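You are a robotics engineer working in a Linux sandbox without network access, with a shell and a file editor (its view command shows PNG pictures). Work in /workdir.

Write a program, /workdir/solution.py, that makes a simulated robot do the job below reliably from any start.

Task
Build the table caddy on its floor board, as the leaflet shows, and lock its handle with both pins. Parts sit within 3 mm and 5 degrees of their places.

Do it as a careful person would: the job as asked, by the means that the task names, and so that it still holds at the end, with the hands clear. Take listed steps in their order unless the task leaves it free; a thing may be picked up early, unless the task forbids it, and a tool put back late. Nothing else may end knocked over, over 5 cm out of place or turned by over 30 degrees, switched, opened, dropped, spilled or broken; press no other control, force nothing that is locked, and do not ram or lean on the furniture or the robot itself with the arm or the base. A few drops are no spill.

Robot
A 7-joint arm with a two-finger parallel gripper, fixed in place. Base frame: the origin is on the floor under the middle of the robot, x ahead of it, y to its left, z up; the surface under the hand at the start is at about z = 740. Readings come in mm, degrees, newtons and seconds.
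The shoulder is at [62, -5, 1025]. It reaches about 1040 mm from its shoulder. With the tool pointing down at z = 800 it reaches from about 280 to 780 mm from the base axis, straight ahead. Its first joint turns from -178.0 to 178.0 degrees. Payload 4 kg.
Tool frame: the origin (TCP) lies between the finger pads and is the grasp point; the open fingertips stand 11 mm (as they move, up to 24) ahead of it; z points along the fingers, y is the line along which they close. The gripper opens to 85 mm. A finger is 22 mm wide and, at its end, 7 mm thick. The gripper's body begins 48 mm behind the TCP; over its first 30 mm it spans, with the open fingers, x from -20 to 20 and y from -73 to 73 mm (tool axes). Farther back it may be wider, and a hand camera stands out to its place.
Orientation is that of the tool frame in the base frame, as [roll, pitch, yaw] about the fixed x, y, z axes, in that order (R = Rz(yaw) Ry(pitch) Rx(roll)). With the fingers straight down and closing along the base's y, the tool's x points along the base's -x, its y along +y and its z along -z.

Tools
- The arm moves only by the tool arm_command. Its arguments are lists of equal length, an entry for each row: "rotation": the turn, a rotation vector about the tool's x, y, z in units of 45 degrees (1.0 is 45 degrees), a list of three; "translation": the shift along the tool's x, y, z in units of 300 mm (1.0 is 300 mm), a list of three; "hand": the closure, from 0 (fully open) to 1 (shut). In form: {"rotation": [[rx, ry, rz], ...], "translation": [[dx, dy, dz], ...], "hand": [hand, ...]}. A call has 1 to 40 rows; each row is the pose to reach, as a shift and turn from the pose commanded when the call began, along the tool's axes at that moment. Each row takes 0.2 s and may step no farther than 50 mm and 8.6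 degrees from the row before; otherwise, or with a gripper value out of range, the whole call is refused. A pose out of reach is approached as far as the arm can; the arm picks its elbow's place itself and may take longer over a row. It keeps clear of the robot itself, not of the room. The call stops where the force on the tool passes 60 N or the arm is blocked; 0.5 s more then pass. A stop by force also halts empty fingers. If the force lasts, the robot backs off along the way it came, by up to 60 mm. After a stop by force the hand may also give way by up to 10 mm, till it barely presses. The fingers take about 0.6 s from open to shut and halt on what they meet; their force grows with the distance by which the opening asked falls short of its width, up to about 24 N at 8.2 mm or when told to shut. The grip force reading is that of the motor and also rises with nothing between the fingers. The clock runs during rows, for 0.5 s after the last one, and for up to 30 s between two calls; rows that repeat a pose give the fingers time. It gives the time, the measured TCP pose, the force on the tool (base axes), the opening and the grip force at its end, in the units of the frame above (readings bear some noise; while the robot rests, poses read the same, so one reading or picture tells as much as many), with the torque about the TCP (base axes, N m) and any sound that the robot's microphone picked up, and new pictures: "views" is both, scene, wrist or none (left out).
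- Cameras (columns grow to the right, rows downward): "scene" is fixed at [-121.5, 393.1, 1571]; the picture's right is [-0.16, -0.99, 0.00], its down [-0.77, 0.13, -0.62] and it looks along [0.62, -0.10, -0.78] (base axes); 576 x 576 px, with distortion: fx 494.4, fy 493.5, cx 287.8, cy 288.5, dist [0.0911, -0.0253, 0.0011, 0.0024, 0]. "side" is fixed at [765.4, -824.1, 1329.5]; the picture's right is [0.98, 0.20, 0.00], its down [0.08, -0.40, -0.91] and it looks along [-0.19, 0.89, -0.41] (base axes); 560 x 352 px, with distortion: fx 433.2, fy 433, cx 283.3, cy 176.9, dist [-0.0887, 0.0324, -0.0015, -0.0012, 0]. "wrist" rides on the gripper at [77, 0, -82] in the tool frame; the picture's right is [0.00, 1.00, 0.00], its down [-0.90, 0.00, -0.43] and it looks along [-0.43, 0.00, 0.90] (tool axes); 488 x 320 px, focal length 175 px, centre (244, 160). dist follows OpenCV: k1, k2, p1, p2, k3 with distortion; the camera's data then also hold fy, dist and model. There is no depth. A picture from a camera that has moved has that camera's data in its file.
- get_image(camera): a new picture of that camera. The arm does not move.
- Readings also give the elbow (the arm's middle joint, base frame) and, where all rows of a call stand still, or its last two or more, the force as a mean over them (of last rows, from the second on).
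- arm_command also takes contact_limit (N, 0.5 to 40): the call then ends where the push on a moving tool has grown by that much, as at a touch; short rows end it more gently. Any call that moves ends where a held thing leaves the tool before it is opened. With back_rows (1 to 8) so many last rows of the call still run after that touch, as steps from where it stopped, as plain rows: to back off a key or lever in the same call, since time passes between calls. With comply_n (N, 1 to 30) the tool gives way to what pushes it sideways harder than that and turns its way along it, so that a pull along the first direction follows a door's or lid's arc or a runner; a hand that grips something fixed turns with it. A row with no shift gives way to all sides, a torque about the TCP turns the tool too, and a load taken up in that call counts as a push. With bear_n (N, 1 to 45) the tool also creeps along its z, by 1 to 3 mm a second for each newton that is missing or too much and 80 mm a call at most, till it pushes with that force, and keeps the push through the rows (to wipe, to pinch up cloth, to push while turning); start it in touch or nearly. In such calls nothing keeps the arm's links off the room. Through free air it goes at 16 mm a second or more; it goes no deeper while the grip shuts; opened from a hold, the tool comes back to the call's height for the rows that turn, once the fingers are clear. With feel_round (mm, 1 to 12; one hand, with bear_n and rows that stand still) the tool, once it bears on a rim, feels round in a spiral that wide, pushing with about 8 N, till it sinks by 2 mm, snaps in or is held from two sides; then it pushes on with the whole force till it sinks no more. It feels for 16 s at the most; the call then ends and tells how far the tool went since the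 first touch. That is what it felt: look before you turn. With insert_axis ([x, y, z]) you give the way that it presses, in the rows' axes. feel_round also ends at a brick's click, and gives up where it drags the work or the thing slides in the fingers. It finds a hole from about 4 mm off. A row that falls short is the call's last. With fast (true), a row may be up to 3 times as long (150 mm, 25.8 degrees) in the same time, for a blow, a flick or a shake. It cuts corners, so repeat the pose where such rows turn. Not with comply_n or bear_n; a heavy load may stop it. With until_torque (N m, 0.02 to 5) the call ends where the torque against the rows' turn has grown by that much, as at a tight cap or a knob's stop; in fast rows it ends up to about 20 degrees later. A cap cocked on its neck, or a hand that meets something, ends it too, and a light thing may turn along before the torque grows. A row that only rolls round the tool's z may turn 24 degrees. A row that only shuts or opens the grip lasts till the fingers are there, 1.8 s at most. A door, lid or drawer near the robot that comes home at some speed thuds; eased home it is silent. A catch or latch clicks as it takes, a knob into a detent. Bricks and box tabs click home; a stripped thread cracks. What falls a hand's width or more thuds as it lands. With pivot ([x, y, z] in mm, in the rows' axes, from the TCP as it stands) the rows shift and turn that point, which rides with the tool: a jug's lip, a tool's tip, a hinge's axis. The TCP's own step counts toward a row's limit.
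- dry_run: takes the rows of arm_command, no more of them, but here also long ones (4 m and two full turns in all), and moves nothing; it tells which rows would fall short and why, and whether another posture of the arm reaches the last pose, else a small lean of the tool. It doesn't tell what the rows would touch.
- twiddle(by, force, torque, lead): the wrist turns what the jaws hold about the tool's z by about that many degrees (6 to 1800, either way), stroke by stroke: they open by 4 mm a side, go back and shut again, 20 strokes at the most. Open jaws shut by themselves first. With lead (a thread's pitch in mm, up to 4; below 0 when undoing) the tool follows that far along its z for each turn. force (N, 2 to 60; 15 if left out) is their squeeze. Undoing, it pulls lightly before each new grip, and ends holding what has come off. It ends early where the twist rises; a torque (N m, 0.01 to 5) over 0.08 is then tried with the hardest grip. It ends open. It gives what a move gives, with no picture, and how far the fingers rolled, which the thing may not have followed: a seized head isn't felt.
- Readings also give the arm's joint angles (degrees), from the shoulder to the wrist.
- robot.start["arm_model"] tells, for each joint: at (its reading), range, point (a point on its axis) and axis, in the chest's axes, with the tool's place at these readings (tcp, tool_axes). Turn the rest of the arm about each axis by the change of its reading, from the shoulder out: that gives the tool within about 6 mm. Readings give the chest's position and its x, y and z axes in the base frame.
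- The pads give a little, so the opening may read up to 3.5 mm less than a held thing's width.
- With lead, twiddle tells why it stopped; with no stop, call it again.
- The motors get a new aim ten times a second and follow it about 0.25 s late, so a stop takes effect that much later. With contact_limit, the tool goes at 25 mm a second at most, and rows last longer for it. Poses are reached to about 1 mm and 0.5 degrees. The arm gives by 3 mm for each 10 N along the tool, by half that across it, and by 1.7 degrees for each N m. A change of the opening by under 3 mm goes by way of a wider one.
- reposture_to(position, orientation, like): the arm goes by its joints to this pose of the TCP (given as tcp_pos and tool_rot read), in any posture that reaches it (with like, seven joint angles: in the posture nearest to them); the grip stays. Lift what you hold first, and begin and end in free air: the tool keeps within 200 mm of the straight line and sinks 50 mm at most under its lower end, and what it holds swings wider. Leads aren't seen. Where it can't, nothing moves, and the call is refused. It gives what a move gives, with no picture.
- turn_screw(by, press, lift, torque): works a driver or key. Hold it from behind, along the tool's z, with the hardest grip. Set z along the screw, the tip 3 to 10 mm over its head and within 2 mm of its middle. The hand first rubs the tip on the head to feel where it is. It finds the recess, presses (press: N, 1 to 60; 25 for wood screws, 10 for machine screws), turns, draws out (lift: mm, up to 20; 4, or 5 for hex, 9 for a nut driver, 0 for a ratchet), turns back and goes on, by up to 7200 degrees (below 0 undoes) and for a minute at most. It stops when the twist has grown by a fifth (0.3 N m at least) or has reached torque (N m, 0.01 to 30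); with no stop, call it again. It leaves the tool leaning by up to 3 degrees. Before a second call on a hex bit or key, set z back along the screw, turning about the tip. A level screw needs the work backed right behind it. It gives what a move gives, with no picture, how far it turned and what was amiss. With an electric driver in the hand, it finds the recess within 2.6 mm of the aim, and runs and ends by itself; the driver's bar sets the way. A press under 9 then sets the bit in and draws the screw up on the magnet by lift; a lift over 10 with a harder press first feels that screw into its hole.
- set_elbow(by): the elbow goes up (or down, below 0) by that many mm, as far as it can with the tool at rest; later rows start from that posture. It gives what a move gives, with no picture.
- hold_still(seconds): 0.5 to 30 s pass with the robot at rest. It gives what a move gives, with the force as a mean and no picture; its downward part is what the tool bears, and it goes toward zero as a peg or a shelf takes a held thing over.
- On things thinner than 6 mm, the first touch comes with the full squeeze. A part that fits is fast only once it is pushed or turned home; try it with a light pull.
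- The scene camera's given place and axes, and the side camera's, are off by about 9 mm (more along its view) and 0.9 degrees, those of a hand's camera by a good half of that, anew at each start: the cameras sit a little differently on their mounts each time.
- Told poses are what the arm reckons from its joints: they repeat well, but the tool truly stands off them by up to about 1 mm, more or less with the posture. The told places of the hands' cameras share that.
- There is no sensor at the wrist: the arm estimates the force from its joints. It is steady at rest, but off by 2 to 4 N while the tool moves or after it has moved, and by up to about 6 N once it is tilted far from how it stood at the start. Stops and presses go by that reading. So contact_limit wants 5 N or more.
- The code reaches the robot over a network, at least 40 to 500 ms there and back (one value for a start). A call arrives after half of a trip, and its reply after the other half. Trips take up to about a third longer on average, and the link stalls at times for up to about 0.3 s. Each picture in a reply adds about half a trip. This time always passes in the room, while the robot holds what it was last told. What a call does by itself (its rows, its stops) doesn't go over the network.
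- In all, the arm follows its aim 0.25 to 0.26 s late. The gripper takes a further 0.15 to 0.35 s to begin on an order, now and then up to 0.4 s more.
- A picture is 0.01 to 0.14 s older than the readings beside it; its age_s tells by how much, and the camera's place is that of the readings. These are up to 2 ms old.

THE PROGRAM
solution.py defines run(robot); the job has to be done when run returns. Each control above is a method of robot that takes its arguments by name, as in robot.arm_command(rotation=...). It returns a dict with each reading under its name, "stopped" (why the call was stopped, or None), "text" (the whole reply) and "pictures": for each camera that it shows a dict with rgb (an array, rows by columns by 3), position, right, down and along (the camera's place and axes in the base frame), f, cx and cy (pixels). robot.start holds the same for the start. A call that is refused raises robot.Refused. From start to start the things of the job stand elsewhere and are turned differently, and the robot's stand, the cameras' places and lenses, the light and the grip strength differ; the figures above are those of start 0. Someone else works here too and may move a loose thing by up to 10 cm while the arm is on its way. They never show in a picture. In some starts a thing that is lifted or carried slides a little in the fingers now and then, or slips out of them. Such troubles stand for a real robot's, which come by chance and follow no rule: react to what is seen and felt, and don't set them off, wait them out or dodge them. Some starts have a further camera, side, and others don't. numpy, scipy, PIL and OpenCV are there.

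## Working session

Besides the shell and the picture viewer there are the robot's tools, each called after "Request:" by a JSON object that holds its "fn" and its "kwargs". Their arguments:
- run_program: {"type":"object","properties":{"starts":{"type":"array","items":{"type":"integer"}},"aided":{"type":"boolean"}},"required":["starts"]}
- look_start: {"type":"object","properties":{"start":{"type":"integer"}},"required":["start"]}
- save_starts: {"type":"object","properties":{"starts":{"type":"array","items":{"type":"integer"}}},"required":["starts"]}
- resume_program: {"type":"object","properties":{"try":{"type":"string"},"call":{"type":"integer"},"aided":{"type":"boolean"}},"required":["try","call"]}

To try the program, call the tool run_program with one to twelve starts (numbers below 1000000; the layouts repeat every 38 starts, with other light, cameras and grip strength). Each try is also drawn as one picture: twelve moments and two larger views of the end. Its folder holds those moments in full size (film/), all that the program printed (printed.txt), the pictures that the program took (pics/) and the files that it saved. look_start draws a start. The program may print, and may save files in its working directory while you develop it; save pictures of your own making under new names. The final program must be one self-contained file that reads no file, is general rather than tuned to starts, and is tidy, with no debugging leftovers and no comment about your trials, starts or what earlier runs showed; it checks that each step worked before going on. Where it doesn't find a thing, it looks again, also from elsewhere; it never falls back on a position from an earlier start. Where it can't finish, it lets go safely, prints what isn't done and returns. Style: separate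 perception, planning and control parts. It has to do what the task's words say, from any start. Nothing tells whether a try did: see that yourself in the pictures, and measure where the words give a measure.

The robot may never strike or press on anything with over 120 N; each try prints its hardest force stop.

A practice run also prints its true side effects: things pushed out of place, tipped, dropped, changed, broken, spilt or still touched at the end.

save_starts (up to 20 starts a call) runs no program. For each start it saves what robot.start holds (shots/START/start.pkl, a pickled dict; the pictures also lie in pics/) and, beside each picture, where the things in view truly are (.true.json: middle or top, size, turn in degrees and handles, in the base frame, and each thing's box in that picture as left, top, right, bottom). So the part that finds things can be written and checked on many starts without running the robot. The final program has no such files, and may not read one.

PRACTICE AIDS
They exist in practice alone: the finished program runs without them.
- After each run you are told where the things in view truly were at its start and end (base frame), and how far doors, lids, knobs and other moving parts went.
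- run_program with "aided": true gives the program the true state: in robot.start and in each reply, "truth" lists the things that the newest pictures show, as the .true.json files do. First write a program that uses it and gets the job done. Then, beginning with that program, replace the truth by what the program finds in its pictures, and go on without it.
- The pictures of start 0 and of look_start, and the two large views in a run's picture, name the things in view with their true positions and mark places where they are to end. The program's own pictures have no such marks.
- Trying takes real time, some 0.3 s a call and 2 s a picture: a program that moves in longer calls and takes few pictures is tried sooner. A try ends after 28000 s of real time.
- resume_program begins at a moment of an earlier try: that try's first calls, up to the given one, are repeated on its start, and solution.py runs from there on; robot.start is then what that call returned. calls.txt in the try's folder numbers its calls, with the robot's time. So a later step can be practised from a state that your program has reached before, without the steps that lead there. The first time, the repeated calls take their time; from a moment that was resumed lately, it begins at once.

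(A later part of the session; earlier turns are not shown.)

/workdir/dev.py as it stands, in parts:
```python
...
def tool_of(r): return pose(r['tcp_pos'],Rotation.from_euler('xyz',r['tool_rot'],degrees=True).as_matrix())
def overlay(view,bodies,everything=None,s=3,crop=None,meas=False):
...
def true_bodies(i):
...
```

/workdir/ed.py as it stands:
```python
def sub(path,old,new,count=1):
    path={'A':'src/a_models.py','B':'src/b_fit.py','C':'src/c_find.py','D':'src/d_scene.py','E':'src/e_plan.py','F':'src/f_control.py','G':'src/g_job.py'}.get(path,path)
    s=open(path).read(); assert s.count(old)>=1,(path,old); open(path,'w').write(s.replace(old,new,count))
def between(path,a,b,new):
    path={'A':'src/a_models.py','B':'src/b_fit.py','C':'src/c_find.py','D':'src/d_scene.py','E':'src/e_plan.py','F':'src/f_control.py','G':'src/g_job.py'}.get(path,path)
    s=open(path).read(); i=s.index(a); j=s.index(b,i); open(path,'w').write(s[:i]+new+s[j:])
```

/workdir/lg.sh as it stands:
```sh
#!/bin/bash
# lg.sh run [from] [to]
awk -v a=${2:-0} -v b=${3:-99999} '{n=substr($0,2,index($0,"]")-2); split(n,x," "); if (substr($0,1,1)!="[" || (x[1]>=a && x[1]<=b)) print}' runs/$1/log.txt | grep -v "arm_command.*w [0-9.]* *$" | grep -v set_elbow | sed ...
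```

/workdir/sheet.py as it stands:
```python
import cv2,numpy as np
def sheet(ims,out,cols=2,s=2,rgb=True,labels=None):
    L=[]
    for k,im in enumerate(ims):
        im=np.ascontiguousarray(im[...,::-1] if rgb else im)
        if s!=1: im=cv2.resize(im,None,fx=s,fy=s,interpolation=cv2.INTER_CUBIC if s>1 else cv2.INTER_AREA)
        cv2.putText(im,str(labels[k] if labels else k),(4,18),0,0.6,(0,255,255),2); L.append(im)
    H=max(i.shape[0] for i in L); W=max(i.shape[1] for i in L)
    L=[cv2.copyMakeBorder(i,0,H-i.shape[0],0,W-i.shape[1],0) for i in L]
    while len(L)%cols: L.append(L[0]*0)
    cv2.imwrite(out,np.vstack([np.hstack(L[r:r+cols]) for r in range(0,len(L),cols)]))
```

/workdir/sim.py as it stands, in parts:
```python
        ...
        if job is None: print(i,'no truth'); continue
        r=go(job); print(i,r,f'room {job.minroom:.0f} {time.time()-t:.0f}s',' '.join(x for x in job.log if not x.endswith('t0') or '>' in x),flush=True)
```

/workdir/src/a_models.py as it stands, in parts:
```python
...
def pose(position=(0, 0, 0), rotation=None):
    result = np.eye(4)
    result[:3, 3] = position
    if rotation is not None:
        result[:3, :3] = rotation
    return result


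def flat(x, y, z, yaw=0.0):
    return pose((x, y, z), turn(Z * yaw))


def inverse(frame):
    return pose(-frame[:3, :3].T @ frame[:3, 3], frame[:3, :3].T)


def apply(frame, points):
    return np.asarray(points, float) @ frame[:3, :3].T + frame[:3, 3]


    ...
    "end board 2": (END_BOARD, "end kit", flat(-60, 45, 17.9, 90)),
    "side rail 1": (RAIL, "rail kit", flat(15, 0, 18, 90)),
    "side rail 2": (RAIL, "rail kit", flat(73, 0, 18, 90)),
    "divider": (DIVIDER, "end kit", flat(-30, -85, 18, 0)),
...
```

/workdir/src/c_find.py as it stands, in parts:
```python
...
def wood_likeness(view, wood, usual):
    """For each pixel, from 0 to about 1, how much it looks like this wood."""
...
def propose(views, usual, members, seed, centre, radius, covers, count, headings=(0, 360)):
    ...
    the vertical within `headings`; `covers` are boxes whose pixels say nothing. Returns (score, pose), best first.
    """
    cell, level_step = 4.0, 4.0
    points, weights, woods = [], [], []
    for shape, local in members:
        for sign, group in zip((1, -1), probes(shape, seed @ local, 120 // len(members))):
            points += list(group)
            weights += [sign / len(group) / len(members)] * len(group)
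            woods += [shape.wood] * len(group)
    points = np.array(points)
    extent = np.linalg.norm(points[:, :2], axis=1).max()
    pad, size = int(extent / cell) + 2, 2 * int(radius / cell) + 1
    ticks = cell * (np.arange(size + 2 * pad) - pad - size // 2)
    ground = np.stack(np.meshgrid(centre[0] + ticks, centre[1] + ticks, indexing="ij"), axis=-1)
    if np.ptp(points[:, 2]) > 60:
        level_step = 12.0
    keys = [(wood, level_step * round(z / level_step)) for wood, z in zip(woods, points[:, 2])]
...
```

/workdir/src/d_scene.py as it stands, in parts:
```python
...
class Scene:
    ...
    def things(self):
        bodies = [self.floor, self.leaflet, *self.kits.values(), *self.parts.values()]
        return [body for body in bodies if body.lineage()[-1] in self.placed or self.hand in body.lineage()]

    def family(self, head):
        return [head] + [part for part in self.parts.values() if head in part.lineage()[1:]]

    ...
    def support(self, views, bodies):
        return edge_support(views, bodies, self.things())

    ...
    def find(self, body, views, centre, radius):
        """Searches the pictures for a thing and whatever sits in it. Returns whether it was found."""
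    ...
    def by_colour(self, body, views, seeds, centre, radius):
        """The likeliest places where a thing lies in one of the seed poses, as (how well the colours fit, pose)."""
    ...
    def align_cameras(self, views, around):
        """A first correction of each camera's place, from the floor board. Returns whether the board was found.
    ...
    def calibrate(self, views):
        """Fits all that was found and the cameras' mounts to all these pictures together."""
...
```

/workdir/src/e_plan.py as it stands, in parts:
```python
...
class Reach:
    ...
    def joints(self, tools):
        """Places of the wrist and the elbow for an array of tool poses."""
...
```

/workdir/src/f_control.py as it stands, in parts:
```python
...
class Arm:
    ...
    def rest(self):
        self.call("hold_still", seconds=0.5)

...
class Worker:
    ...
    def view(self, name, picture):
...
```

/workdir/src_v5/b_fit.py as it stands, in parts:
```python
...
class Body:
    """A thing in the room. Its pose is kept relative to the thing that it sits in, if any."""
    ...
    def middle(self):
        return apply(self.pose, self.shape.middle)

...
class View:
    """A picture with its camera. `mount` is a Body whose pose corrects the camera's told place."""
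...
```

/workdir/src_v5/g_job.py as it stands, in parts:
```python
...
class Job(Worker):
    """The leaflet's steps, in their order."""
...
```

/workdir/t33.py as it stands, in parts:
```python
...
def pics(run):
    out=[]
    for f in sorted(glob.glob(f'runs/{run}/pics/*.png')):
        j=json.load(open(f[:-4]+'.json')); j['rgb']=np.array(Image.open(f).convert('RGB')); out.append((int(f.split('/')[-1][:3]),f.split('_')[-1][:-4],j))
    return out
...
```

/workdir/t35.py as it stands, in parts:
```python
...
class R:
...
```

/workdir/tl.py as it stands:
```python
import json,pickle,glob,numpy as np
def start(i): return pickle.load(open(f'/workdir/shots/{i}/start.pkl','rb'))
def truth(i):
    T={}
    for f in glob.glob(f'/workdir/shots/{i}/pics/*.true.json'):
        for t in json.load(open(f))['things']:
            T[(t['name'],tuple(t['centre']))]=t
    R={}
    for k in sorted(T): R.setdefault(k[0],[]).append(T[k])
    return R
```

```bash
cd /workdir && ./lg.sh 019_start206 40 200 | head -70
```

```text
[42 95] taken w 12.0 [92.3 57.1 -1.1 49.7 46.3 51.4 106. ]
[42 95] PUT floor board [95. 0. 0. -0. -0. -90.] w12 tip[11. 0. 123.] tilt45
[46 103] hold end board 2 True 3.7 slid [-0.03 -0.48 -0.57 -0.12 -1.46 0.04] wr0.99/112 sc1.00/20 err [-0.4 -0.5 -0.1] tilt 0
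[46 103] follow_up floor board True moved [-0.1 -0.04 0.12 0.03 -0. 0.05] wr0.99/69 sc1.00/121 err [-1.6 -0.4 -0.4] tilt 0
[50 106] hold end board 2 True 0.6 slid [-0.09 -0.39 -0.44 -0.16 -1.47 0.05] wr0.99/112 sc1.00/21 err [-0.3 -0.7 0. ] tilt 1
[50 106] follow_up floor board True moved [-0.05 0.24 0.09 0.02 -0. -0.03] wr1.00/69 sc1.00/122 err [-1.9 -0.3 -0.3] tilt 0
[54 111] hold end board 2 True 1.1 slid [-0.27 -0.31 -0.37 -0.18 -1.76 0.02] wr0.99/112 sc0.91/15 err [-0.5 -0.7 0.2] tilt 2
[54 111] follow_up floor board True moved [0.27 -0.45 0.18 0.02 -0. 0.06] wr1.00/87 sc0.97/98 err [-1.4 -0.2 -0.1] tilt 0
[59 119] arm_command 7 [410.1 598.7 909.5] F [0. 2.6 1. ] w 12.0  5 touch
[59 119] pushed: short 14.5 off [1.54 0.52 14.51 -0.05 -0.17 -0.01] [79.2 65.8 7.4 35.7 36.4 85.9 78.2]
[64 124] hold end board 2 True 2.8 slid [-0.37 -0.44 -1.09 0.13 -0.94 -0.11] wr0.98/112 sc1.00/21 err [-0.4 -0.4 0.7] tilt 3
[64 124] follow_up floor board True moved [-0.26 0.11 -0.05 0.01 -0.01 -0.04] wr1.00/70 sc1.00/122 err [-1.6 -0.4 -0.1] tilt 0
[68 129] hold end board 2 True 1.2 slid [-0.18 -0.3 -0.78 0.06 -1.3 -0.16] wr1.00/112 sc1.00/15 err [-0.4 -0.9 -0.3] tilt 3
[68 129] follow_up floor board True moved [0.23 0.02 -0.04 0.02 0. 0. ] wr1.00/88 sc0.98/99 err [-1.5 -0.2 -0.2] tilt 0
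[73 137] arm_command 7 [409.4 598. 908.8] F [0.1 2. 1.3] w 12.0  5 touch
[73 137] pushed: short 14.1 off [0.22 -0.18 14.09 0.01 0.06 0.05] [79.4 65.3 7.4 37. 36.7 85. 77.3]
[78 142] hold end board 2 True 6.9 slid [-1.14 -0.33 -1.37 0.14 1.07 -0.09] wr1.00/116 sc0.95/22 err [-1. -0.5 0.9] tilt 4
[78 142] follow_up floor board True moved [-0.23 0.35 -0.08 0.02 -0.01 -0. ] wr1.00/70 sc1.00/122 err [-1.9 -0.3 -0.3] tilt 0
[82 146] hold end board 2 True 0.5 slid [-1.29 -0.3 -1.42 0.18 1.04 -0.07] wr0.99/116 sc1.00/17 err [-1.4 -0.4 0.8] tilt 2
[82 146] follow_up floor board True moved [-0.01 -0.23 0.07 0.01 -0. 0.01] wr1.00/66 sc1.00/116 err [-1.7 -0.4 -0.2] tilt 0
[86 150] hold end board 2 True 2.3 slid [-1.35 -0.42 -1.25 0.04 0.55 -0.12] wr0.99/110 sc1.00/13 err [-0. -0.6 0.7] tilt 2
[86 150] follow_up floor board True moved [0.17 -0.15 -0.01 0.01 0. 0.02] wr1.00/85 sc0.99/77 err [-1.5 -0.3 -0.2] tilt 0
[91 158] arm_command 7 [409.7 600.1 908.4] F [-0.1 1. 1.2] w 12.0  5 touch
[91 158] pushed: short 14.9 off [0.04 1.23 14.86 -0.24 0.08 -0.18] [80. 66.9 7.9 34.9 37.7 86.6 77.3]
[96 164] hold end board 2 True 1.4 slid [-1.26 -0.12 -1.47 0.35 1.31 -0.08] wr1.00/114 sc1.00/19 err [-0.8 -0.2 0.1] tilt 3
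[96 164] follow_up floor board True moved [-0.12 0.13 -0.14 0.01 0. 0.01] wr1.00/67 sc1.00/122 err [-1.7 -0.4 -0.3] tilt 0
[100 168] hold end board 2 True 1.3 slid [-1.2 -0.48 -1.35 0.04 1.12 -0.14] wr1.00/115 sc0.99/13 err [-0.4 -0.6 0.4] tilt 2
[100 168] follow_up floor board True moved [0.02 0.17 0.05 0. 0. -0.02] wr1.00/85 sc0.96/80 err [-1.8 -0.3 -0.3] tilt 0
[105 176] arm_command 7 [408.4 597. 908.1] F [0. 2.4 1.1] w 12.0  5 touch
[105 176] pushed: short 14.6 off [0.1 -0.95 14.61 0.24 0.03 -0.14] [80.4 66. 8.1 37.4 38.3 85.3 75.7]
[110 182] hold end board 2 True 3.9 slid [-1.93 -0.39 -1.5 0.06 2.59 0.06] wr1.00/116 sc1.00/18 err [-1.2 -0.4 1. ] tilt 3
[110 182] follow_up floor board True moved [-0.29 -0.21 0.01 0.01 0. 0.02] wr1.00/66 sc1.00/116 err [-1.7 -0.6 -0.3] tilt 0
[114 185] hold end board 2 True 0.2 slid [-1.81 -0.43 -1.46 -0.07 2.59 0.02] wr1.00/116 sc1.00/16 err [-1.4 -0.8 0.5] tilt 2
[114 185] follow_up floor board True moved [0.04 0.28 -0.08 0.01 -0.01 -0.05] wr1.00/64 sc1.00/117 err [-2. -0.5 -0.4] tilt 0
[118 190] hold end board 2 True 0.3 slid [-1.92 -0.47 -1.37 -0.29 2.48 -0.05] wr0.99/117 sc0.83/12 err [-0.8 -0.5 0.8] tilt 2
[118 190] follow_up floor board True moved [0.32 -0.14 0.43 -0. 0.01 -0. ] wr1.00/85 sc0.96/76 err [-1.7 -0.2 0.1] tilt 0
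[123 197] arm_command 7 [410.5 597.5 907.9] F [1.6 1.7 -0.3] w 12.0  5 touch
[123 197] pushed: short 14.6 off [2.29 -0.06 14.63 0.12 -0.03 0.03] [80.7 67. 8.5 36.3 39. 86.1 76. ]
[128 203] hold end board 2 True 4.6 slid [-3.17 -0.27 -0.43 0.09 4.89 -0.07] wr1.00/114 sc1.00/17 err [-0.4 -1. 0.1] tilt 4
[128 203] follow_up floor board True moved [-0.4 0.11 -0.21 0. -0.01 0.02] wr1.00/64 sc1.00/117 err [-2. -0.6 -0.2] tilt 0
[132 206] hold end board 2 True 0.3 slid [-3.21 -0.26 -0.39 -0.04 4.88 -0.13] wr1.00/113 sc1.00/13 err [-0.2 -1.1 -0.3] tilt 2
[132 206] follow_up floor board True moved [0.08 -0.15 0.02 0. -0. -0.03] wr1.00/62 sc1.00/108 err [-1.8 -0.6 -0.1] tilt 0
[136 211] hold end board 2 True 0.4 slid [-3.01 -0.43 -0.49 -0.09 4.74 -0.07] wr0.97/113 sc0.99/8 err [-0.6 -1. 0.4] tilt 1
[136 211] follow_up floor board True moved [0.29 0.22 0.06 -0.01 0.01 0.06] wr1.00/82 sc0.98/66 err [-1.9 -0.2 -0.1] tilt 0
[141 219] arm_command 7 [405.9 599.8 906.7] F [0.7 1.9 -0.1] w 12.0  5 touch
[141 219] pushed: short 13.8 off [-1.43 0.74 13.79 0.22 0.04 -0.04] [82. 67.8 9.3 36.2 40.3 86.6 74.7]
[146 224] hold end board 2 True 4.2 slid [-3.76 -0.28 -1.73 0.11 6.03 -0.12] wr1.00/113 sc1.00/13 err [-0.4 -0.3 0.8] tilt 4
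[146 224] follow_up floor board True moved [-0.24 -0.21 0.02 0.01 -0.01 -0.04] wr1.00/61 sc1.00/109 err [-1.8 -0.5 -0.1] tilt 0
[150 227] hold end board 2 True 0.3 slid [-3.84 -0.19 -1.82 0.11 6.12 -0.1 ] wr1.00/113 sc1.00/12 err [-0.9 -0.8 0.9] tilt 3
[150 227] follow_up floor board True moved [0.16 -0.04 -0.09 0.02 -0. 0.04] wr1.00/59 sc1.00/99 err [-1.7 -0.4 -0.1] tilt 0
[154 232] hold end board 2 True 0.5 slid [-3.95 -0.45 -1.79 0.08 6.11 -0.06] wr0.97/113 sc0.80/5 err [-0.7 -0.3 1. ] tilt 2
[154 232] follow_up floor board True moved [0.03 0.02 -0.1 -0. -0.01 -0.03] wr1.00/81 sc0.98/57 err [-1.7 -0.3 -0.2] tilt 0
[159 240] arm_command 7 [410.4 599. 906.4] F [0.1 2.8 0.7] w 12.0  5 touch
[159 240] pushed: short 15.3 off [2.82 1.22 15.25 0.02 -0.2 0.08] [82.2 68.4 9.9 36.3 41.3 86.4 74.4]
[164 245] hold end board 2 True 2.1 slid [-4.06 -0.48 -1.95 0.22 6.62 -0.09] wr1.00/113 sc0.90/10 err [-1.1 -1.1 0.3] tilt 3
[164 245] follow_up floor board True moved [-0.2 0.2 0.06 0.01 0. -0.01] wr0.98/61 sc1.00/98 err [-2. -0.5 -0.2] tilt 0
[168 250] hold end board 2 True 1.7 slid [-4. -0.46 -1.9 0.1 6.48 -0.19] wr1.00/113 sc0.98/4 err [-1. -0.2 0.1] tilt 3
[168 250] follow_up floor board True moved [0.11 -0.1 0.01 0. 0. 0.03] wr1.00/81 sc0.98/54 err [-1.8 -0.4 -0.2] tilt 0
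[173 258] arm_command 7 [406.3 597.1 908. ] F [-0.5 0.6 2.9] w 12.0  4 touch
[173 258] pushed: short 16.9 off [-1.4 -2.08 16.85 -0.02 0.25 -0.19] [82.5 67.9 9.8 36.9 41.3 86.7 73.9]
[178 263] hold end board 2 True 2.5 slid [-4.09 -0.41 -2.19 0.17 6.62 -0.19] wr1.00/113 sc1.00/9 err [-0.7 -1. 0.4] tilt 3
[178 263] follow_up floor board True moved [-0.1 0.08 0.05 -0. -0. -0.03] wr1.00/58 sc1.00/88 err [-2. -0.5 -0.1] tilt 0
[182 268] hold end board 2 True 1.9 slid [-4.05 -0.38 -1.76 0.11 6.48 -0.14] wr0.99/113 sc1.00/6 err [-0.6 -0.7 0.6] tilt 3
[182 268] follow_up floor board True moved [0.17 -0.27 0.13 0.01 0. 0.07] wr1.00/79 sc0.96/56 err [-1.6 -0.4 0. ] tilt 0
[187 275] arm_command 7 [408.6 597.8 905.9] F [0.2 2.4 0.8] w 12.0  5 touch
[187 275] pushed: short 14.6 off [1.46 -0.5 14.57 0.01 -0.15 0.03] [82.5 68.2 9.8 37.1 41.7 86.2 73.8]
[192 281] hold end board 2 True 4.8 slid [-5.04 -0.25 -0.73 0.01 8.39 -0.09] wr1.00/115 sc1.00/9 err [-0.6 -0.5 0.5] tilt 4
[192 281] follow_up floor board True moved [-0.16 -0.03 -0.13 0.01 -0. 0.02] wr1.00/58 sc1.00/93 err [-1.7 -0.6 -0.1] tilt 0
[196 284] hold end board 2 True 0.3 slid [-5.18 -0.68 -0.84 -0.11 8.41 -0.12] wr0.99/123 sc1.00/6 err [-0.7 0.1 0.5] tilt 2
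[196 284] follow_up floor board True moved [0.09 0.12 -0.16 0. -0. -0.05] wr1.00/56 sc1.00/83 err [-1.8 -0.4 -0.3] tilt 0
```

```bash
cd /workdir && cat dev.py t33.py | head -90; for r in 016_start43 016_start67 016_start54 016_start64 019_start202; do echo $r; grep -m6 " find " runs/$r/log.txt | cut -c1-150; done
```

```text
import glob,pickle,sys,time
exec(''.join(open(f).read() for f in sorted(glob.glob('/workdir/src/[a-z]_*.py'))))
from tl import start,truth
from sheet import sheet
np.set_printoptions(suppress=True,precision=2,linewidth=170)
CAM_IN_TOOL=None
def tool_of(r): return pose(r['tcp_pos'],Rotation.from_euler('xyz',r['tool_rot'],degrees=True).as_matrix())
def overlay(view,bodies,everything=None,s=3,crop=None,meas=False):
    im=cv2.resize(view.rgb,None,fx=s,fy=s,interpolation=cv2.INTER_CUBIC)
    S=EdgeSamples(view,bodies,solids_of(everything or bodies))
    if S.count:
        off,con=S.measure(1.5)
        for p,o,c in zip(S.pixels,off,con):
            q=(p+0.5)*s-0.5
            cv2.circle(im,(int(round(q[0]*16)),int(round(q[1]*16))),10,(0,255,0) if abs(o)<0.6 and c>0.04 else (255,0,255),-1,cv2.LINE_AA,4)
        if crop=='auto':
            lo=np.maximum(S.pixels.min(0)-12,0).astype(int); hi=(S.pixels.max(0)+12).astype(int); crop=(lo[0],lo[1],hi[0],hi[1])
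    if crop is not None and crop!='auto': im=im[crop[1]*s:crop[3]*s,crop[0]*s:crop[2]*s]
    return im
def p6(T): return np.r_[T[:3,3],turn_vector(T[:3,:3])]
def true_bodies(i):
    t=truth(i); B={}
    f=t['caddy floor'][0]; B['floor']=Body('floor',FLOOR,flat(*f['centre'][:2],756,f['yaw']))
    e=t['end board']; d=t['short divider'][0]; mid=np.mean([x['centre'] for x in e],0); 
    for yaw in (d['yaw'],d['yaw']+180):
        K=flat(*d['centre'][:2],749,yaw)@flat(30,85,0)
        if np.linalg.norm(apply(K,(-27.5,45,0))[:2]-mid[:2])<30: B['end kit']=Body('end kit',END_KIT,K)
    r=t['side rail']; mid=np.mean([x['centre'] for x in r],0); yaw=wrap(2*(r[0]['yaw']-90+45))/2-45
    B['rail kit']=Body('rail kit',RAIL_KIT,flat(*mid[:2],749,yaw)@flat(-44,0,0))
    for n,(sh,k,loc) in PARTS.items(): B[n]=Body(n,sh,loc.copy(),B[k])
    if 'handle bar' in t:
        b=t['handle bar'][0]; B['bar']=Body('bar',BAR,flat(*b['centre'],b['yaw']))
    return B

def load(path):
    """returns scene, views, dump"""
    d=pickle.load(open(path,'rb')); st=d['state']
    hand=Body('hand',None); sc=Scene({'pictures':st['mounts']},hand); sc.usual={k:tuple(v) for k,v in st['usual'].items()}
    B={b.name:b for b in [sc.hand,sc.grip,sc.floor,sc.leaflet,*sc.kits.values(),*sc.parts.values()]}
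    for n,(loc,par,pl) in st['bodies'].items():
        B[n].local=loc.copy(); B[n].parent=B[par] if par else None
        if pl: sc.placed.add(B[n])
        B[n].anchor=st.get('anchors',{}).get(n,B[n].local)
    for n,m in st['mounts'].items(): sc.mounts[n].local=m.copy()
    views=[]
    for v in d['views']:
        T=v['told']
        pic=dict(rgb=cv2.imdecode(v['png'],1),right=T[:3,0],down=T[:3,1],along=T[:3,2],position=T[:3,3],f=v['focal'][0],fy=v['focal'][1],cx=v['centre'][0]+0.5,cy=v['centre'][1]+0.5,dist=v['dist'])
        views.append(View(v['name'],pic,sc.mounts[v['name']],Boxes(*v['boxes'])))
    sc.B=B
    for v in views:
        if len(sc.usual[v.name])==2: sc.usual[v.name]+=(usual_colour(v)[2],)
    return sc,views,d
def rectify(view,frame,z,xr,yr,s=6):
    xs=np.arange(xr[0],xr[1],1/s); ys=np.arange(yr[1],yr[0],-1/s)
    g=np.stack(np.meshgrid(xs,ys),-1); P=apply(frame,np.dstack([g,np.full(g.shape[:2],z)]))
    px=view.project(P)[0].astype(np.float32)
    return cv2.remap(view.rgb,px,None,cv2.INTER_CUBIC)
from dev import *
import json
from PIL import Image
def pics(run):
    out=[]
    for f in sorted(glob.glob(f'runs/{run}/pics/*.png')):
        j=json.load(open(f[:-4]+'.json')); j['rgb']=np.array(Image.open(f).convert('RGB')); out.append((int(f.split('/')[-1][:3]),f.split('_')[-1][:-4],j))
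    return out
if __name__=='__main__':
    P=pics(sys.argv[1]); w=[j['rgb'] for n,c,j in P if c=='wrist'][:6]
    im=np.vstack([np.hstack(w[:3]),np.hstack(w[3:6])]); cv2.imwrite('v/a.jpg',im[...,::-1])
016_start43
016_start67
016_start54
016_start64
019_start202
[ 16    18] find end kit True [275.48 520.7  749.59   0.08   0.11 -45.22] 0.86 
[ 16    18] find leaflet False [0. 0. 0. 0. 0. 0.] 0.30 
[ 21    34] find leaflet True [595.58 445.07 740.49   0.01   0.01 -42.47] 0.72 
[ 21    34] find rail kit True [660.39 120.68 748.42   0.02   0.01 -48.28] 0.93 
[ 21    34] find handle bar True [617.54 266.68 754.84   1.42  -5.21 -75.25] 0.95 err [ 0.5  2.7 -0.2] tilt 4
```

```bash
cd /workdir && export OMP_NUM_THREADS=1 OPENBLAS_NUM_THREADS=1 && cat > t48.py <<'E'
from t35 import *
import t35
ims=[]
for run in sys.argv[1:]:
    i=int(run.split('start')[1])%38; P=pics(run); r=R(i); r.start=dict(r.start); r.start['pictures']={c:j for n,c,j in P if n==0}
    job=Job(r); scene=job.scene; views=[]; k=len(r.start['pictures']); rest=[p for p in P if p[0]>0][:3*k]
    CAM=inverse(tool_of(start(0)))@View('wrist',start(0)['pictures']['wrist'],Body('m',None),None).told
    for g in range(3):
        grp=rest[g*k:g*k+k]; w=[j for n,c,j in grp if c=='wrist'][0]
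        job.arm.pose=job.arm.hand.local=View('wrist',w,Body('m',None),None).told@inverse(CAM); job.arm.elbow=job.reach.joints(job.arm.pose[None])[1][0]
        views+=[job.view(c,j) for n,c,j in grp]
    ok=scene.align_cameras(views,apply(job.arm.pose,Z*0))
    if ok:
      for body in (scene.kits["end kit"],scene.leaflet,scene.kits["rail kit"],scene.bar):
        f=scene.find(body,views,scene.floor.middle(),520); scene.calibrate(views)
    print(run,[x['centre'] for x in truth(i)['side rail']],[scene.parts[n].middle() for n in ('side rail 1','side rail 2')])
    v=[v for v in views if v.name=='scene'][0]
    ims.append(overlay(v,scene.things() or [scene.floor],s=1))
cv2.imwrite('v/a.jpg',np.hstack(ims)[...,::-1])
E
python t48.py 016_start54 016_start43 016_start67
```

```text
016_start54 [[618.0, 348.0, 767.0], [657.0, 305.0, 767.0]] [array([708.47, 427.56, 766.36]), array([746.62, 383.87, 766.37])]
016_start43 [[580.0, 218.0, 767.0], [619.0, 175.0, 767.0]] [array([15.,  0., 18.]), array([73.,  0., 18.])]
016_start67 [[688.0, 211.0, 767.0], [731.0, 171.0, 767.0]] [array([15.,  0., 18.]), array([73.,  0., 18.])]
```

View /workdir/v/a.jpg

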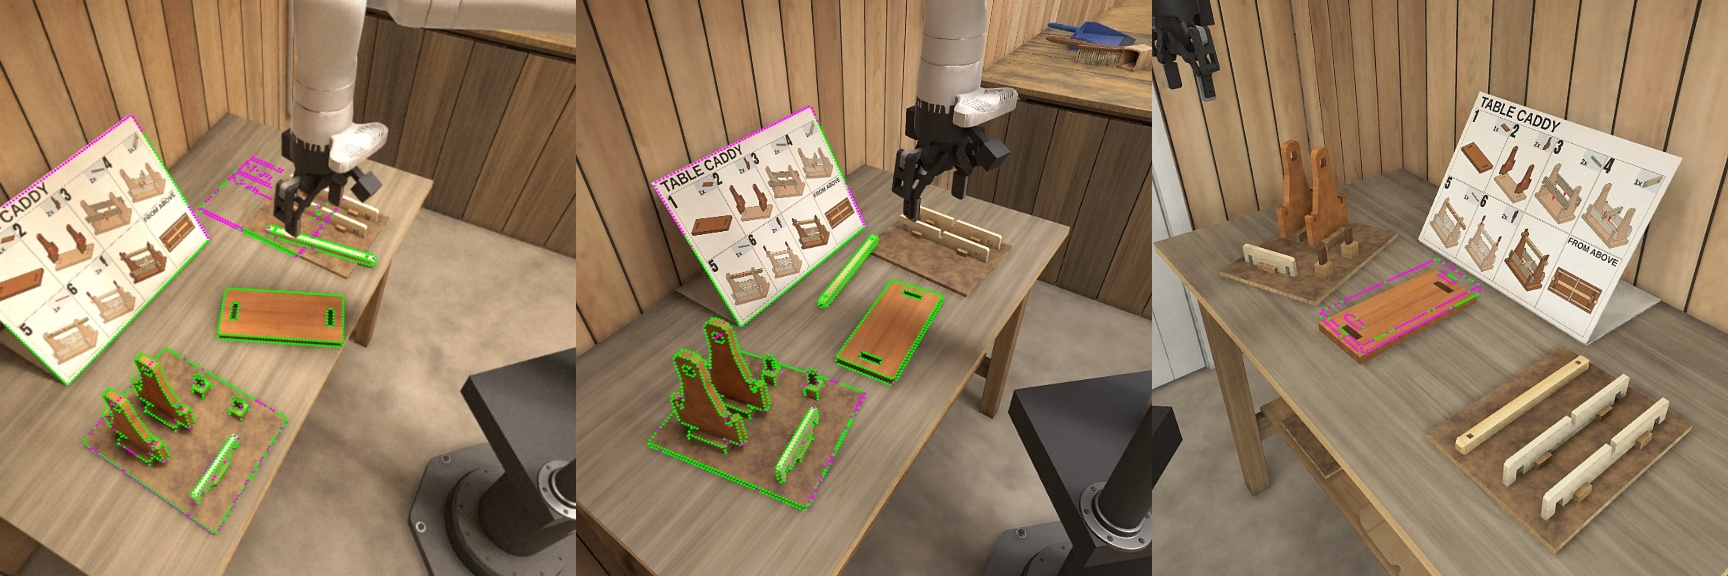

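```bash
cd /workdir && export OMP_NUM_THREADS=1 OPENBLAS_NUM_THREADS=1 && diff <(sed -n '/^def wood_likeness/,/^def uncovered/p' src_v4/c_find.py) <(sed -n '/^def wood_likeness/,/^def uncovered/p' src/c_find.py); sed -n '/    def find/,/    def landings/p' src_v4/d_scene.py | head -60; cat > t49.py <<'E'
from t35 import *
def prep(run,upto=2):
    i=int(run.split('start')[1])%38; P=pics(run); r=R(i); r.start=dict(r.start); r.start['pictures']={c:j for n,c,j in P if n==0}
    job=Job(r); scene=job.scene; views=[]; k=len(r.start['pictures']); rest=[p for p in P if p[0]>0][:3*k]
    CAM=inverse(tool_of(start(0)))@View('wrist',start(0)['pictures']['wrist'],Body('m',None),None).told
    for g in range(3):
        grp=rest[g*k:g*k+k]; w=[j for n,c,j in grp if c=='wrist'][0]
        job.arm.pose=job.arm.hand.local=View('wrist',w,Body('m',None),None).told@inverse(CAM); job.arm.elbow=job.reach.joints(job.arm.pose[None])[1][0]
        views+=[job.view(c,j) for n,c,j in grp]
    ok=scene.align_cameras(views,apply(job.arm.pose,Z*0))
    for body in (scene.kits["end kit"],scene.leaflet,scene.kits["rail kit"],scene.bar)[:upto]:
        f=scene.find(body,views,scene.floor.middle(),520); scene.calibrate(views)
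    return scene,views,true_bodies(i)
if __name__=='__main__':
  rows=[]
  for run in sys.argv[1:]:
    sc,views,B=prep(run); k=sc.kits['rail kit']
    print(run,'true',p6(B['rail kit'].pose))
    for c,f in sc.by_colour(k,views,[flat(0,0,749)],sc.floor.middle(),520): print('  ',round(float(c),2),p6(f))
    vs=[v for v in views if v.name=='wrist'][:2]
    rows.append(np.hstack([np.hstack([v.rgb,np.dstack([np.clip(wood_likeness(v,'pale',sc.usual[v.name])*255,0,255).astype(np.uint8)]*3)]) for v in vs]))
  cv2.imwrite('v/a.jpg',np.vstack(rows)[...,::-1])
E
python t49.py 016_start54 016_start43 018_start122
```

```text
10c10,11
<     return np.clip((brightness + 0.3) / 0.5, 0, 2.5) * np.clip((0.55 - warmth) / 0.2, 0, 1)
---
>     yellowness = (-0.008 - cv2.GaussianBlur(redness, (0, 0), 1.0)) / 0.04
>     return np.clip(yellowness + np.clip(brightness / 1.2, 0, 0.5), 0, 1) * np.clip((0.62 - warmth) / 0.15, 0, 1)
    def find(self, body, views, centre, radius):
        """Searches the pictures for a thing and whatever sits in it. Returns whether it was found."""
        before, family, is_part = body.pose, self.family(body), body in self.parts.values()
        body.put(before)
        self.placed.discard(body)
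        masks = {view: edge_mask(view, self.things()) for view in views}

        def tried_out(colour, frame, parent=None):
            body.put(frame)
            everything = self.things() + family
            freedom = ON_TABLE if not is_part else spread(2, 3) if parent else spread(5, 4)
            fit_edges(views, family, everything, {body: freedom}, search=True, reaches=(2.5, 1.5))
            share, tried = edge_support(views, family, everything, masks)
            sound = share > (0.7 if parent else 0.55) and tried >= 20 and not (is_part and self.sunk(body) > 4)
            return Sighting(share + 0.3 * colour - (not sound), share * sound, colour, body.pose, parent)

        def best_of(sightings):
            return sorted(sightings, key=lambda sighting: -sighting.merit)[:3]

        seeds = lying_poses(body.shape) if is_part else [flat(0, 0, TABLE_Z - body.shape.low[2])]
        coloured = self.by_colour(body, views, seeds, centre, radius)
        guesses = coloured + [(0.5, *place) for place in (self.landings(body, before) if is_part else [])]
        best = best_of(tried_out(*guess) for guess in guesses)
        if is_part and (body.shape is PIN or not best or best[0].share < 0.9):
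            guesses = self.by_colour(body, views, propped_poses(body.shape), centre, radius)
            guesses += [(colour, leaning) for colour, frame in coloured[:2] for leaning in leaning_poses(body.shape, frame)]
            best = best_of(best + [tried_out(*guess) for guess in guesses])
            for sighting in [sighting for sighting in best if sighting.parent is None]:
                best += [tried_out(sighting.colour, frame) for frame in rolled_poses(body.shape, sighting.frame)]
        best = [sighting for sighting in best_of(best) if sighting.merit > 0.55]
        body.put(*((best[0].frame, best[0].parent) if best else (before,)))
        if best:
            self.placed.add(body)
            if body is self.bar:
                self.read_bar_roll(views)
        return bool(best)

    def landings(self, part, before):
016_start54 true [608.63 359.71 749.     0.     0.   -49.  ]
   0.27 [697.2 436.4 749.    0.    0.  -48. ]
016_start43 true [570.06 229.2  749.     0.     0.   -48.  ]
   0.27 [659.33 309.76 749.     0.     0.   -45.  ]
018_start122 true [639.13 158.21 749.     0.     0.   -49.  ]
   0.27 [720.41  32.26 749.     0.     0.   132.  ]
   0.27 [732.41 236.26 749.     0.     0.   -48.  ]
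   0.26 [220.41 568.26 749.     0.     0.   147.  ]
   0.26 [664.41 412.26 749.     0.     0.    45.  ]
   0.25 [ 768.41  392.26  749.     -0.     -0.   -135.  ]
   0.25 [620.41 372.26 749.     0.     0.    45.  ]
```

View /workdir/v/a.jpg

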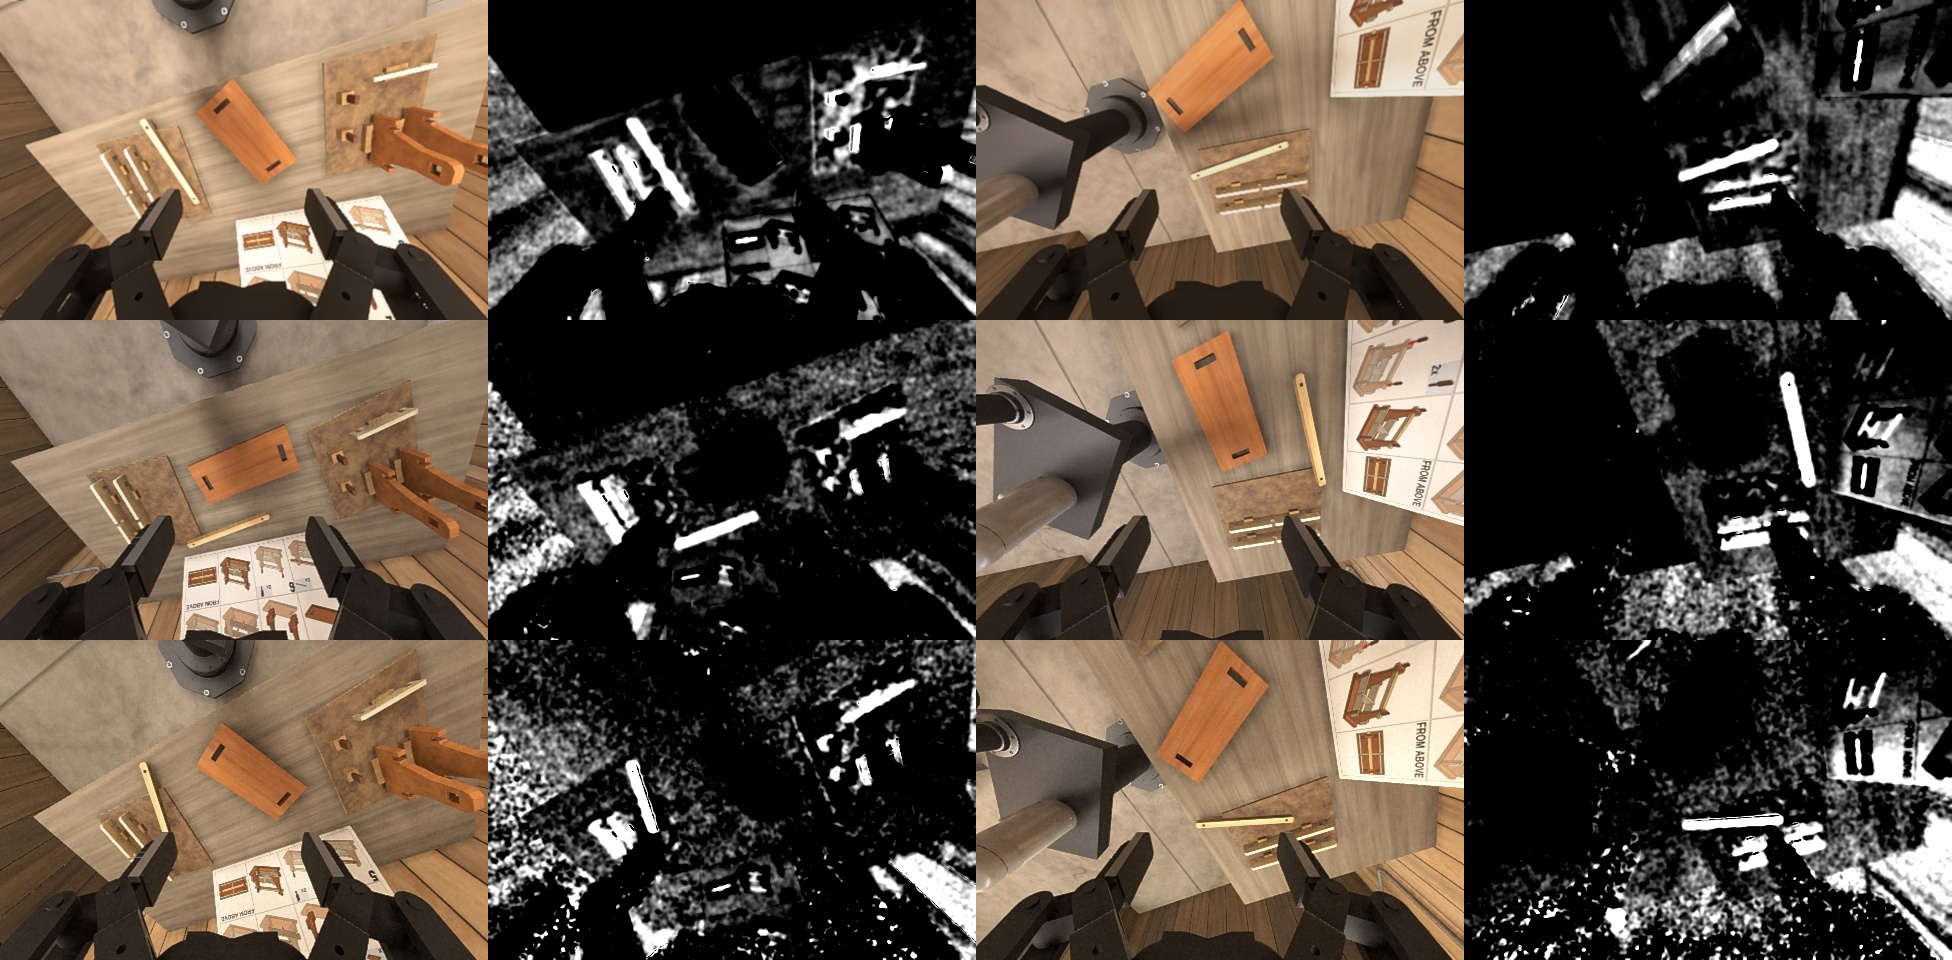

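```bash
cd /workdir && export OMP_NUM_THREADS=1 OPENBLAS_NUM_THREADS=1 && cat > e8.py <<'E'
from ed import *
sub('C','''    yellowness = (-0.008''','''    if wood == "lit":       # the top faces of the pale and the yellow parts
        return np.clip((brightness + 0.3) / 0.5, 0, 2.5) * np.clip((0.55 - warmth) / 0.2, 0, 1)
    yellowness = (-0.008''')
sub('C','''            woods += [shape.wood] * len(group)''','''            woods += ["lit" if shape.wood in ("pale", "yellow") else shape.wood] * len(group)''')
E
python e8.py; cat t45.py; cat > t35.py <<'E'
"""Survey replay from a run's pictures."""
from t33 import *
class R:
    class Refused(Exception): pass
    def __init__(s,i): s.start=start(i)
def replay(run):
    i=int(run.split('start')[1])%38; P=pics(run); r=R(i); r.start=dict(r.start); r.start['pictures']={c:j for n,c,j in P if n==0}
    job=Job(r); scene=job.scene; views=[]; k=len(r.start['pictures']); rest=[p for p in P if p[0]>0][:3*k]
    CAM=inverse(tool_of(start(0)))@View('wrist',start(0)['pictures']['wrist'],Body('m',None),None).told
    for g in range(3):
        grp=rest[g*k:g*k+k]; w=[j for n,c,j in grp if c=='wrist'][0]
        job.arm.pose=job.arm.hand.local=View('wrist',w,Body('m',None),None).told@inverse(CAM); job.arm.elbow=job.reach.joints(job.arm.pose[None])[1][0]
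        views+=[job.view(c,j) for n,c,j in grp]
    B=true_bodies(i); t=time.time()
    ok=scene.align_cameras(views,apply(job.arm.pose,Z*0)); out=[ok,np.round(np.linalg.norm(scene.floor.middle()-B['floor'].middle()))]
    if ok:
        for body,n in ((scene.kits["end kit"],'end kit'),(scene.leaflet,''),(scene.kits["rail kit"],'rail kit'),(scene.bar,'bar')):
            f=scene.find(body,views,scene.floor.middle(),520); sh=scene.support(views,scene.family(body))[0]; scene.calibrate(views); out+=['|',f,f'{sh:.2f}',np.round(np.linalg.norm(body.middle()-B[n].middle())) if n in B else '']
    print(run,k,*out,f'{time.time()-t:.0f}s',flush=True)
if __name__=='__main__':
    for run in sys.argv[1:]: replay(run)
E
(timeout 560 python t35.py $(ls runs | grep -E "^01[67]") > o1.txt 2>&1 &) ; timeout 560 python t35.py $(ls runs | grep -E "^01[89]" | grep -v 210) > o2.txt 2>&1; cat o1.txt o2.txt
```

```text
from drops import *
import os
F=dumps(); mem=pickle.load(open('v/found.pkl','rb')) if os.path.exists('v/found.pkl') else {}
def prepared(i):
    f=F[i]; sc,views,d=load(f)
    for g,(n,T) in mem.items():
        if g<f and os.path.dirname(g)==os.path.dirname(f): sc.B[n].put(T); sc.placed.add(sc.B[n])
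    return sc,views,d
if __name__=='__main__':
  for i in eval(sys.argv[1]):
    sc,views,d=prepared(i); name,spot,nfar,c=d['extra']; b=sc.B[name]; b0=b.pose
    if not c: continue
    tilt=c[0]['tilt']; c=np.array(c[0]['centre'],float); out=f'{i:2d} {name[:9]:9s} tilt{tilt:4d}'
    for vs,cen,rad in ((views[:nfar],spot,240),(views[nfar:],c+(8,-5,0),130)):
        b.put(b0); t=time.time(); r=sc.find(b,vs,cen,rad); t=time.time()-t; e=np.linalg.norm(b.middle()-c)
        out+=f' |{t:3.0f}s {"ok " if r and e<4 else "BAD" if r else "-- "} e{np.round(b.middle()-c).astype(int)} t{np.degrees(np.arccos(b.pose[2,2])):4.0f} sup{sc.support(vs,[b])[0]:.2f} sunk{sc.sunk(b):.1f}'
    if r and e<4: mem[F[i]]=(name,b.pose); pickle.dump({**(pickle.load(open('v/found.pkl','rb')) if os.path.exists('v/found.pkl') else {}),**mem},open('v/found.pkl','wb'))
    print(out,flush=True)
016_start43 3 True 2.0 | True 0.93 2.0 | True 0.56  | True 0.88 2.0 | True 1.00 2.0 23s
016_start44 3 True 0.0 | True 0.91 0.0 | True 0.60  | True 0.86 1.0 | True 0.93 0.0 23s
016_start45 3 True 0.0 | True 0.90 2.0 | True 0.76  | True 0.90 0.0 | True 0.95 1.0 23s
016_start46 3 True 1.0 | True 0.94 2.0 | True 0.74  | True 0.90 1.0 | True 0.97 1.0 23s
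016_start54 3 True 1.0 | True 0.89 0.0 | True 0.87  | True 0.95 0.0 | True 0.99 1.0 24s
016_start58 3 True 2.0 | True 0.88 2.0 | True 0.79  | True 0.89 2.0 | True 0.98 3.0 23s
016_start60 3 True 2.0 | True 0.90 2.0 | True 0.85  | True 0.88 2.0 | True 0.90 1.0 32s
016_start64 3 True 1.0 | True 0.87 1.0 | True 0.56  | True 0.86 1.0 | True 0.92 1.0 30s
016_start67 3 False 3.0 2s
016_start70 3 True 1.0 | True 0.91 0.0 | True 0.76  | True 0.86 1.0 | True 0.91 1.0 24s
016_start71 3 True 3.0 | True 0.65 2.0 | True 0.90  | True 0.92 3.0 | True 0.95 2.0 24s
016_start75 3 True 1.0 | True 0.95 1.0 | True 0.82  | True 0.93 1.0 | True 1.00 2.0 25s
017_start102 3 True 0.0 | True 0.85 1.0 | True 0.63  | True 0.88 1.0 | True 0.89 1.0 35s
017_start105 3 True 1.0 | True 0.93 1.0 | True 0.74  | True 0.92 1.0 | True 1.00 1.0 28s
017_start92 3 True 1.0 | True 0.91 1.0 | True 0.77  | True 0.95 1.0 | True 0.99 2.0 26s
018_start119 3 True 1.0 | True 0.95 1.0 | True 0.74  | True 0.93 2.0 | True 1.00 2.0 30s
018_start120 3 True 1.0 | True 0.89 0.0 | True 0.72  | True 0.89 1.0 | True 0.93 1.0 24s
018_start121 3 True 1.0 | True 0.90 2.0 | True 0.87  | True 0.91 2.0 | True 0.98 2.0 23s
018_start122 3 True 2.0 | True 0.95 1.0 | True 0.62  | True 0.94 1.0 | True 0.95 2.0 23s
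018_start130 3 True 2.0 | True 0.92 1.0 | True 0.90  | True 0.93 1.0 | True 1.00 2.0 24s
018_start143 3 True 0.0 | True 0.91 1.0 | True 0.81  | True 0.94 1.0 | True 1.00 2.0 24s
018_start147 3 True 1.0 | True 0.90 1.0 | True 0.83  | True 0.89 0.0 | True 0.94 1.0 25s
018_start151 3 True 0.0 | True 0.94 0.0 | True 0.85  | True 0.90 1.0 | True 0.91 1.0 23s
019_start200 3 True 1.0 | True 0.89 1.0 | True 0.87  | True 0.90 1.0 | True 0.89 1.0 25s
019_start201 3 True 1.0 | True 0.94 1.0 | True 0.82  | True 0.91 2.0 | True 0.93 1.0 24s
019_start202 3 True 2.0 | True 0.93 1.0 | False 0.29  | True 0.93 4.0 | True 0.95 3.0 24s
019_start203 3 True 1.0 | True 0.85 2.0 | True 0.68  | True 0.92 1.0 | True 0.98 1.0 26s
019_start204 3 True 1.0 | True 0.93 2.0 | True 0.88  | True 0.95 1.0 | True 0.98 2.0 28s
019_start205 3 True 1.0 | True 0.89 2.0 | True 0.82  | True 0.90 1.0 | True 0.96 2.0 27s
019_start206 3 True 2.0 | True 0.84 3.0 | True 0.77  | True 0.92 1.0 | True 0.96 1.0 27s
019_start207 3 True 0.0 | True 0.95 1.0 | True 0.89  | True 0.93 1.0 | True 0.96 1.0 27s
019_start208 3 True 1.0 | True 0.93 1.0 | True 0.65  | True 0.89 1.0 | True 0.94 0.0 27s
019_start209 3 True 1.0 | True 0.91 1.0 | True 0.72  | True 0.88 1.0 | True 0.97 1.0 25s
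019_start211 3 True 1.0 | True 0.89 1.0 | True 0.77  | True 0.92 1.0 | True 0.85 2.0 34s
```

```bash
cd /workdir && ls runs/019_start206 | head -30; ./lg.sh 019_start206 0 46 | head -30
```

```text
calls.txt
d035_up.pkl
d046_hold.pkl
d046_up.pkl
d050_hold.pkl
d050_up.pkl
d054_hold.pkl
d054_up.pkl
d064_hold.pkl
d064_up.pkl
d068_hold.pkl
d068_up.pkl
d078_hold.pkl
d078_up.pkl
d082_hold.pkl
d082_up.pkl
d086_hold.pkl
d086_up.pkl
d096_hold.pkl
d096_up.pkl
d100_hold.pkl
d100_up.pkl
d110_hold.pkl
d110_up.pkl
d114_hold.pkl
d114_up.pkl
d118_hold.pkl
d118_up.pkl
d128_hold.pkl
d128_up.pkl
[16 18] find end kit True [200.39 726.88 749.09 0.18 0.1 -47.73] 0.77 
[16 18] find leaflet True [491.27 761.45 740.9 0.01 -0.01 -48.18] 0.76 
[16 18] find rail kit True [607.36 359.53 748.38 0.02 0.03 -48.57] 0.90 
[16 18] find handle bar True [531.54 376.97 756.41 -0.43 -0.18 51.45] 0.96 err [-1.5 -0. -0.6] tilt 0
[30 70] MODE 2
[30 70] TAKE end board 2 w12 tip[11. 0. 123.] tilt45
[35 81] follow_up end board 2 True moved [-0.01 -0.47 -0.01 -0.05 -0.02 -0.09] wr0.95/104 sc0.92/76 err [-1.8 -1.2 -0.5] tilt 0
[42 95] taken w 12.0 [92.3 57.1 -1.1 49.7 46.3 51.4 106. ]
[42 95] PUT floor board [95. 0. 0. -0. -0. -90.] w12 tip[11. 0. 123.] tilt45
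[46 103] hold end board 2 True 3.7 slid [-0.03 -0.48 -0.57 -0.12 -1.46 0.04] wr0.99/112 sc1.00/20 err [-0.4 -0.5 -0.1] tilt 0
[46 103] follow_up floor board True moved [-0.1 -0.04 0.12 0.03 -0. 0.05] wr0.99/69 sc1.00/121 err [-1.6 -0.4 -0.4] tilt 0
```

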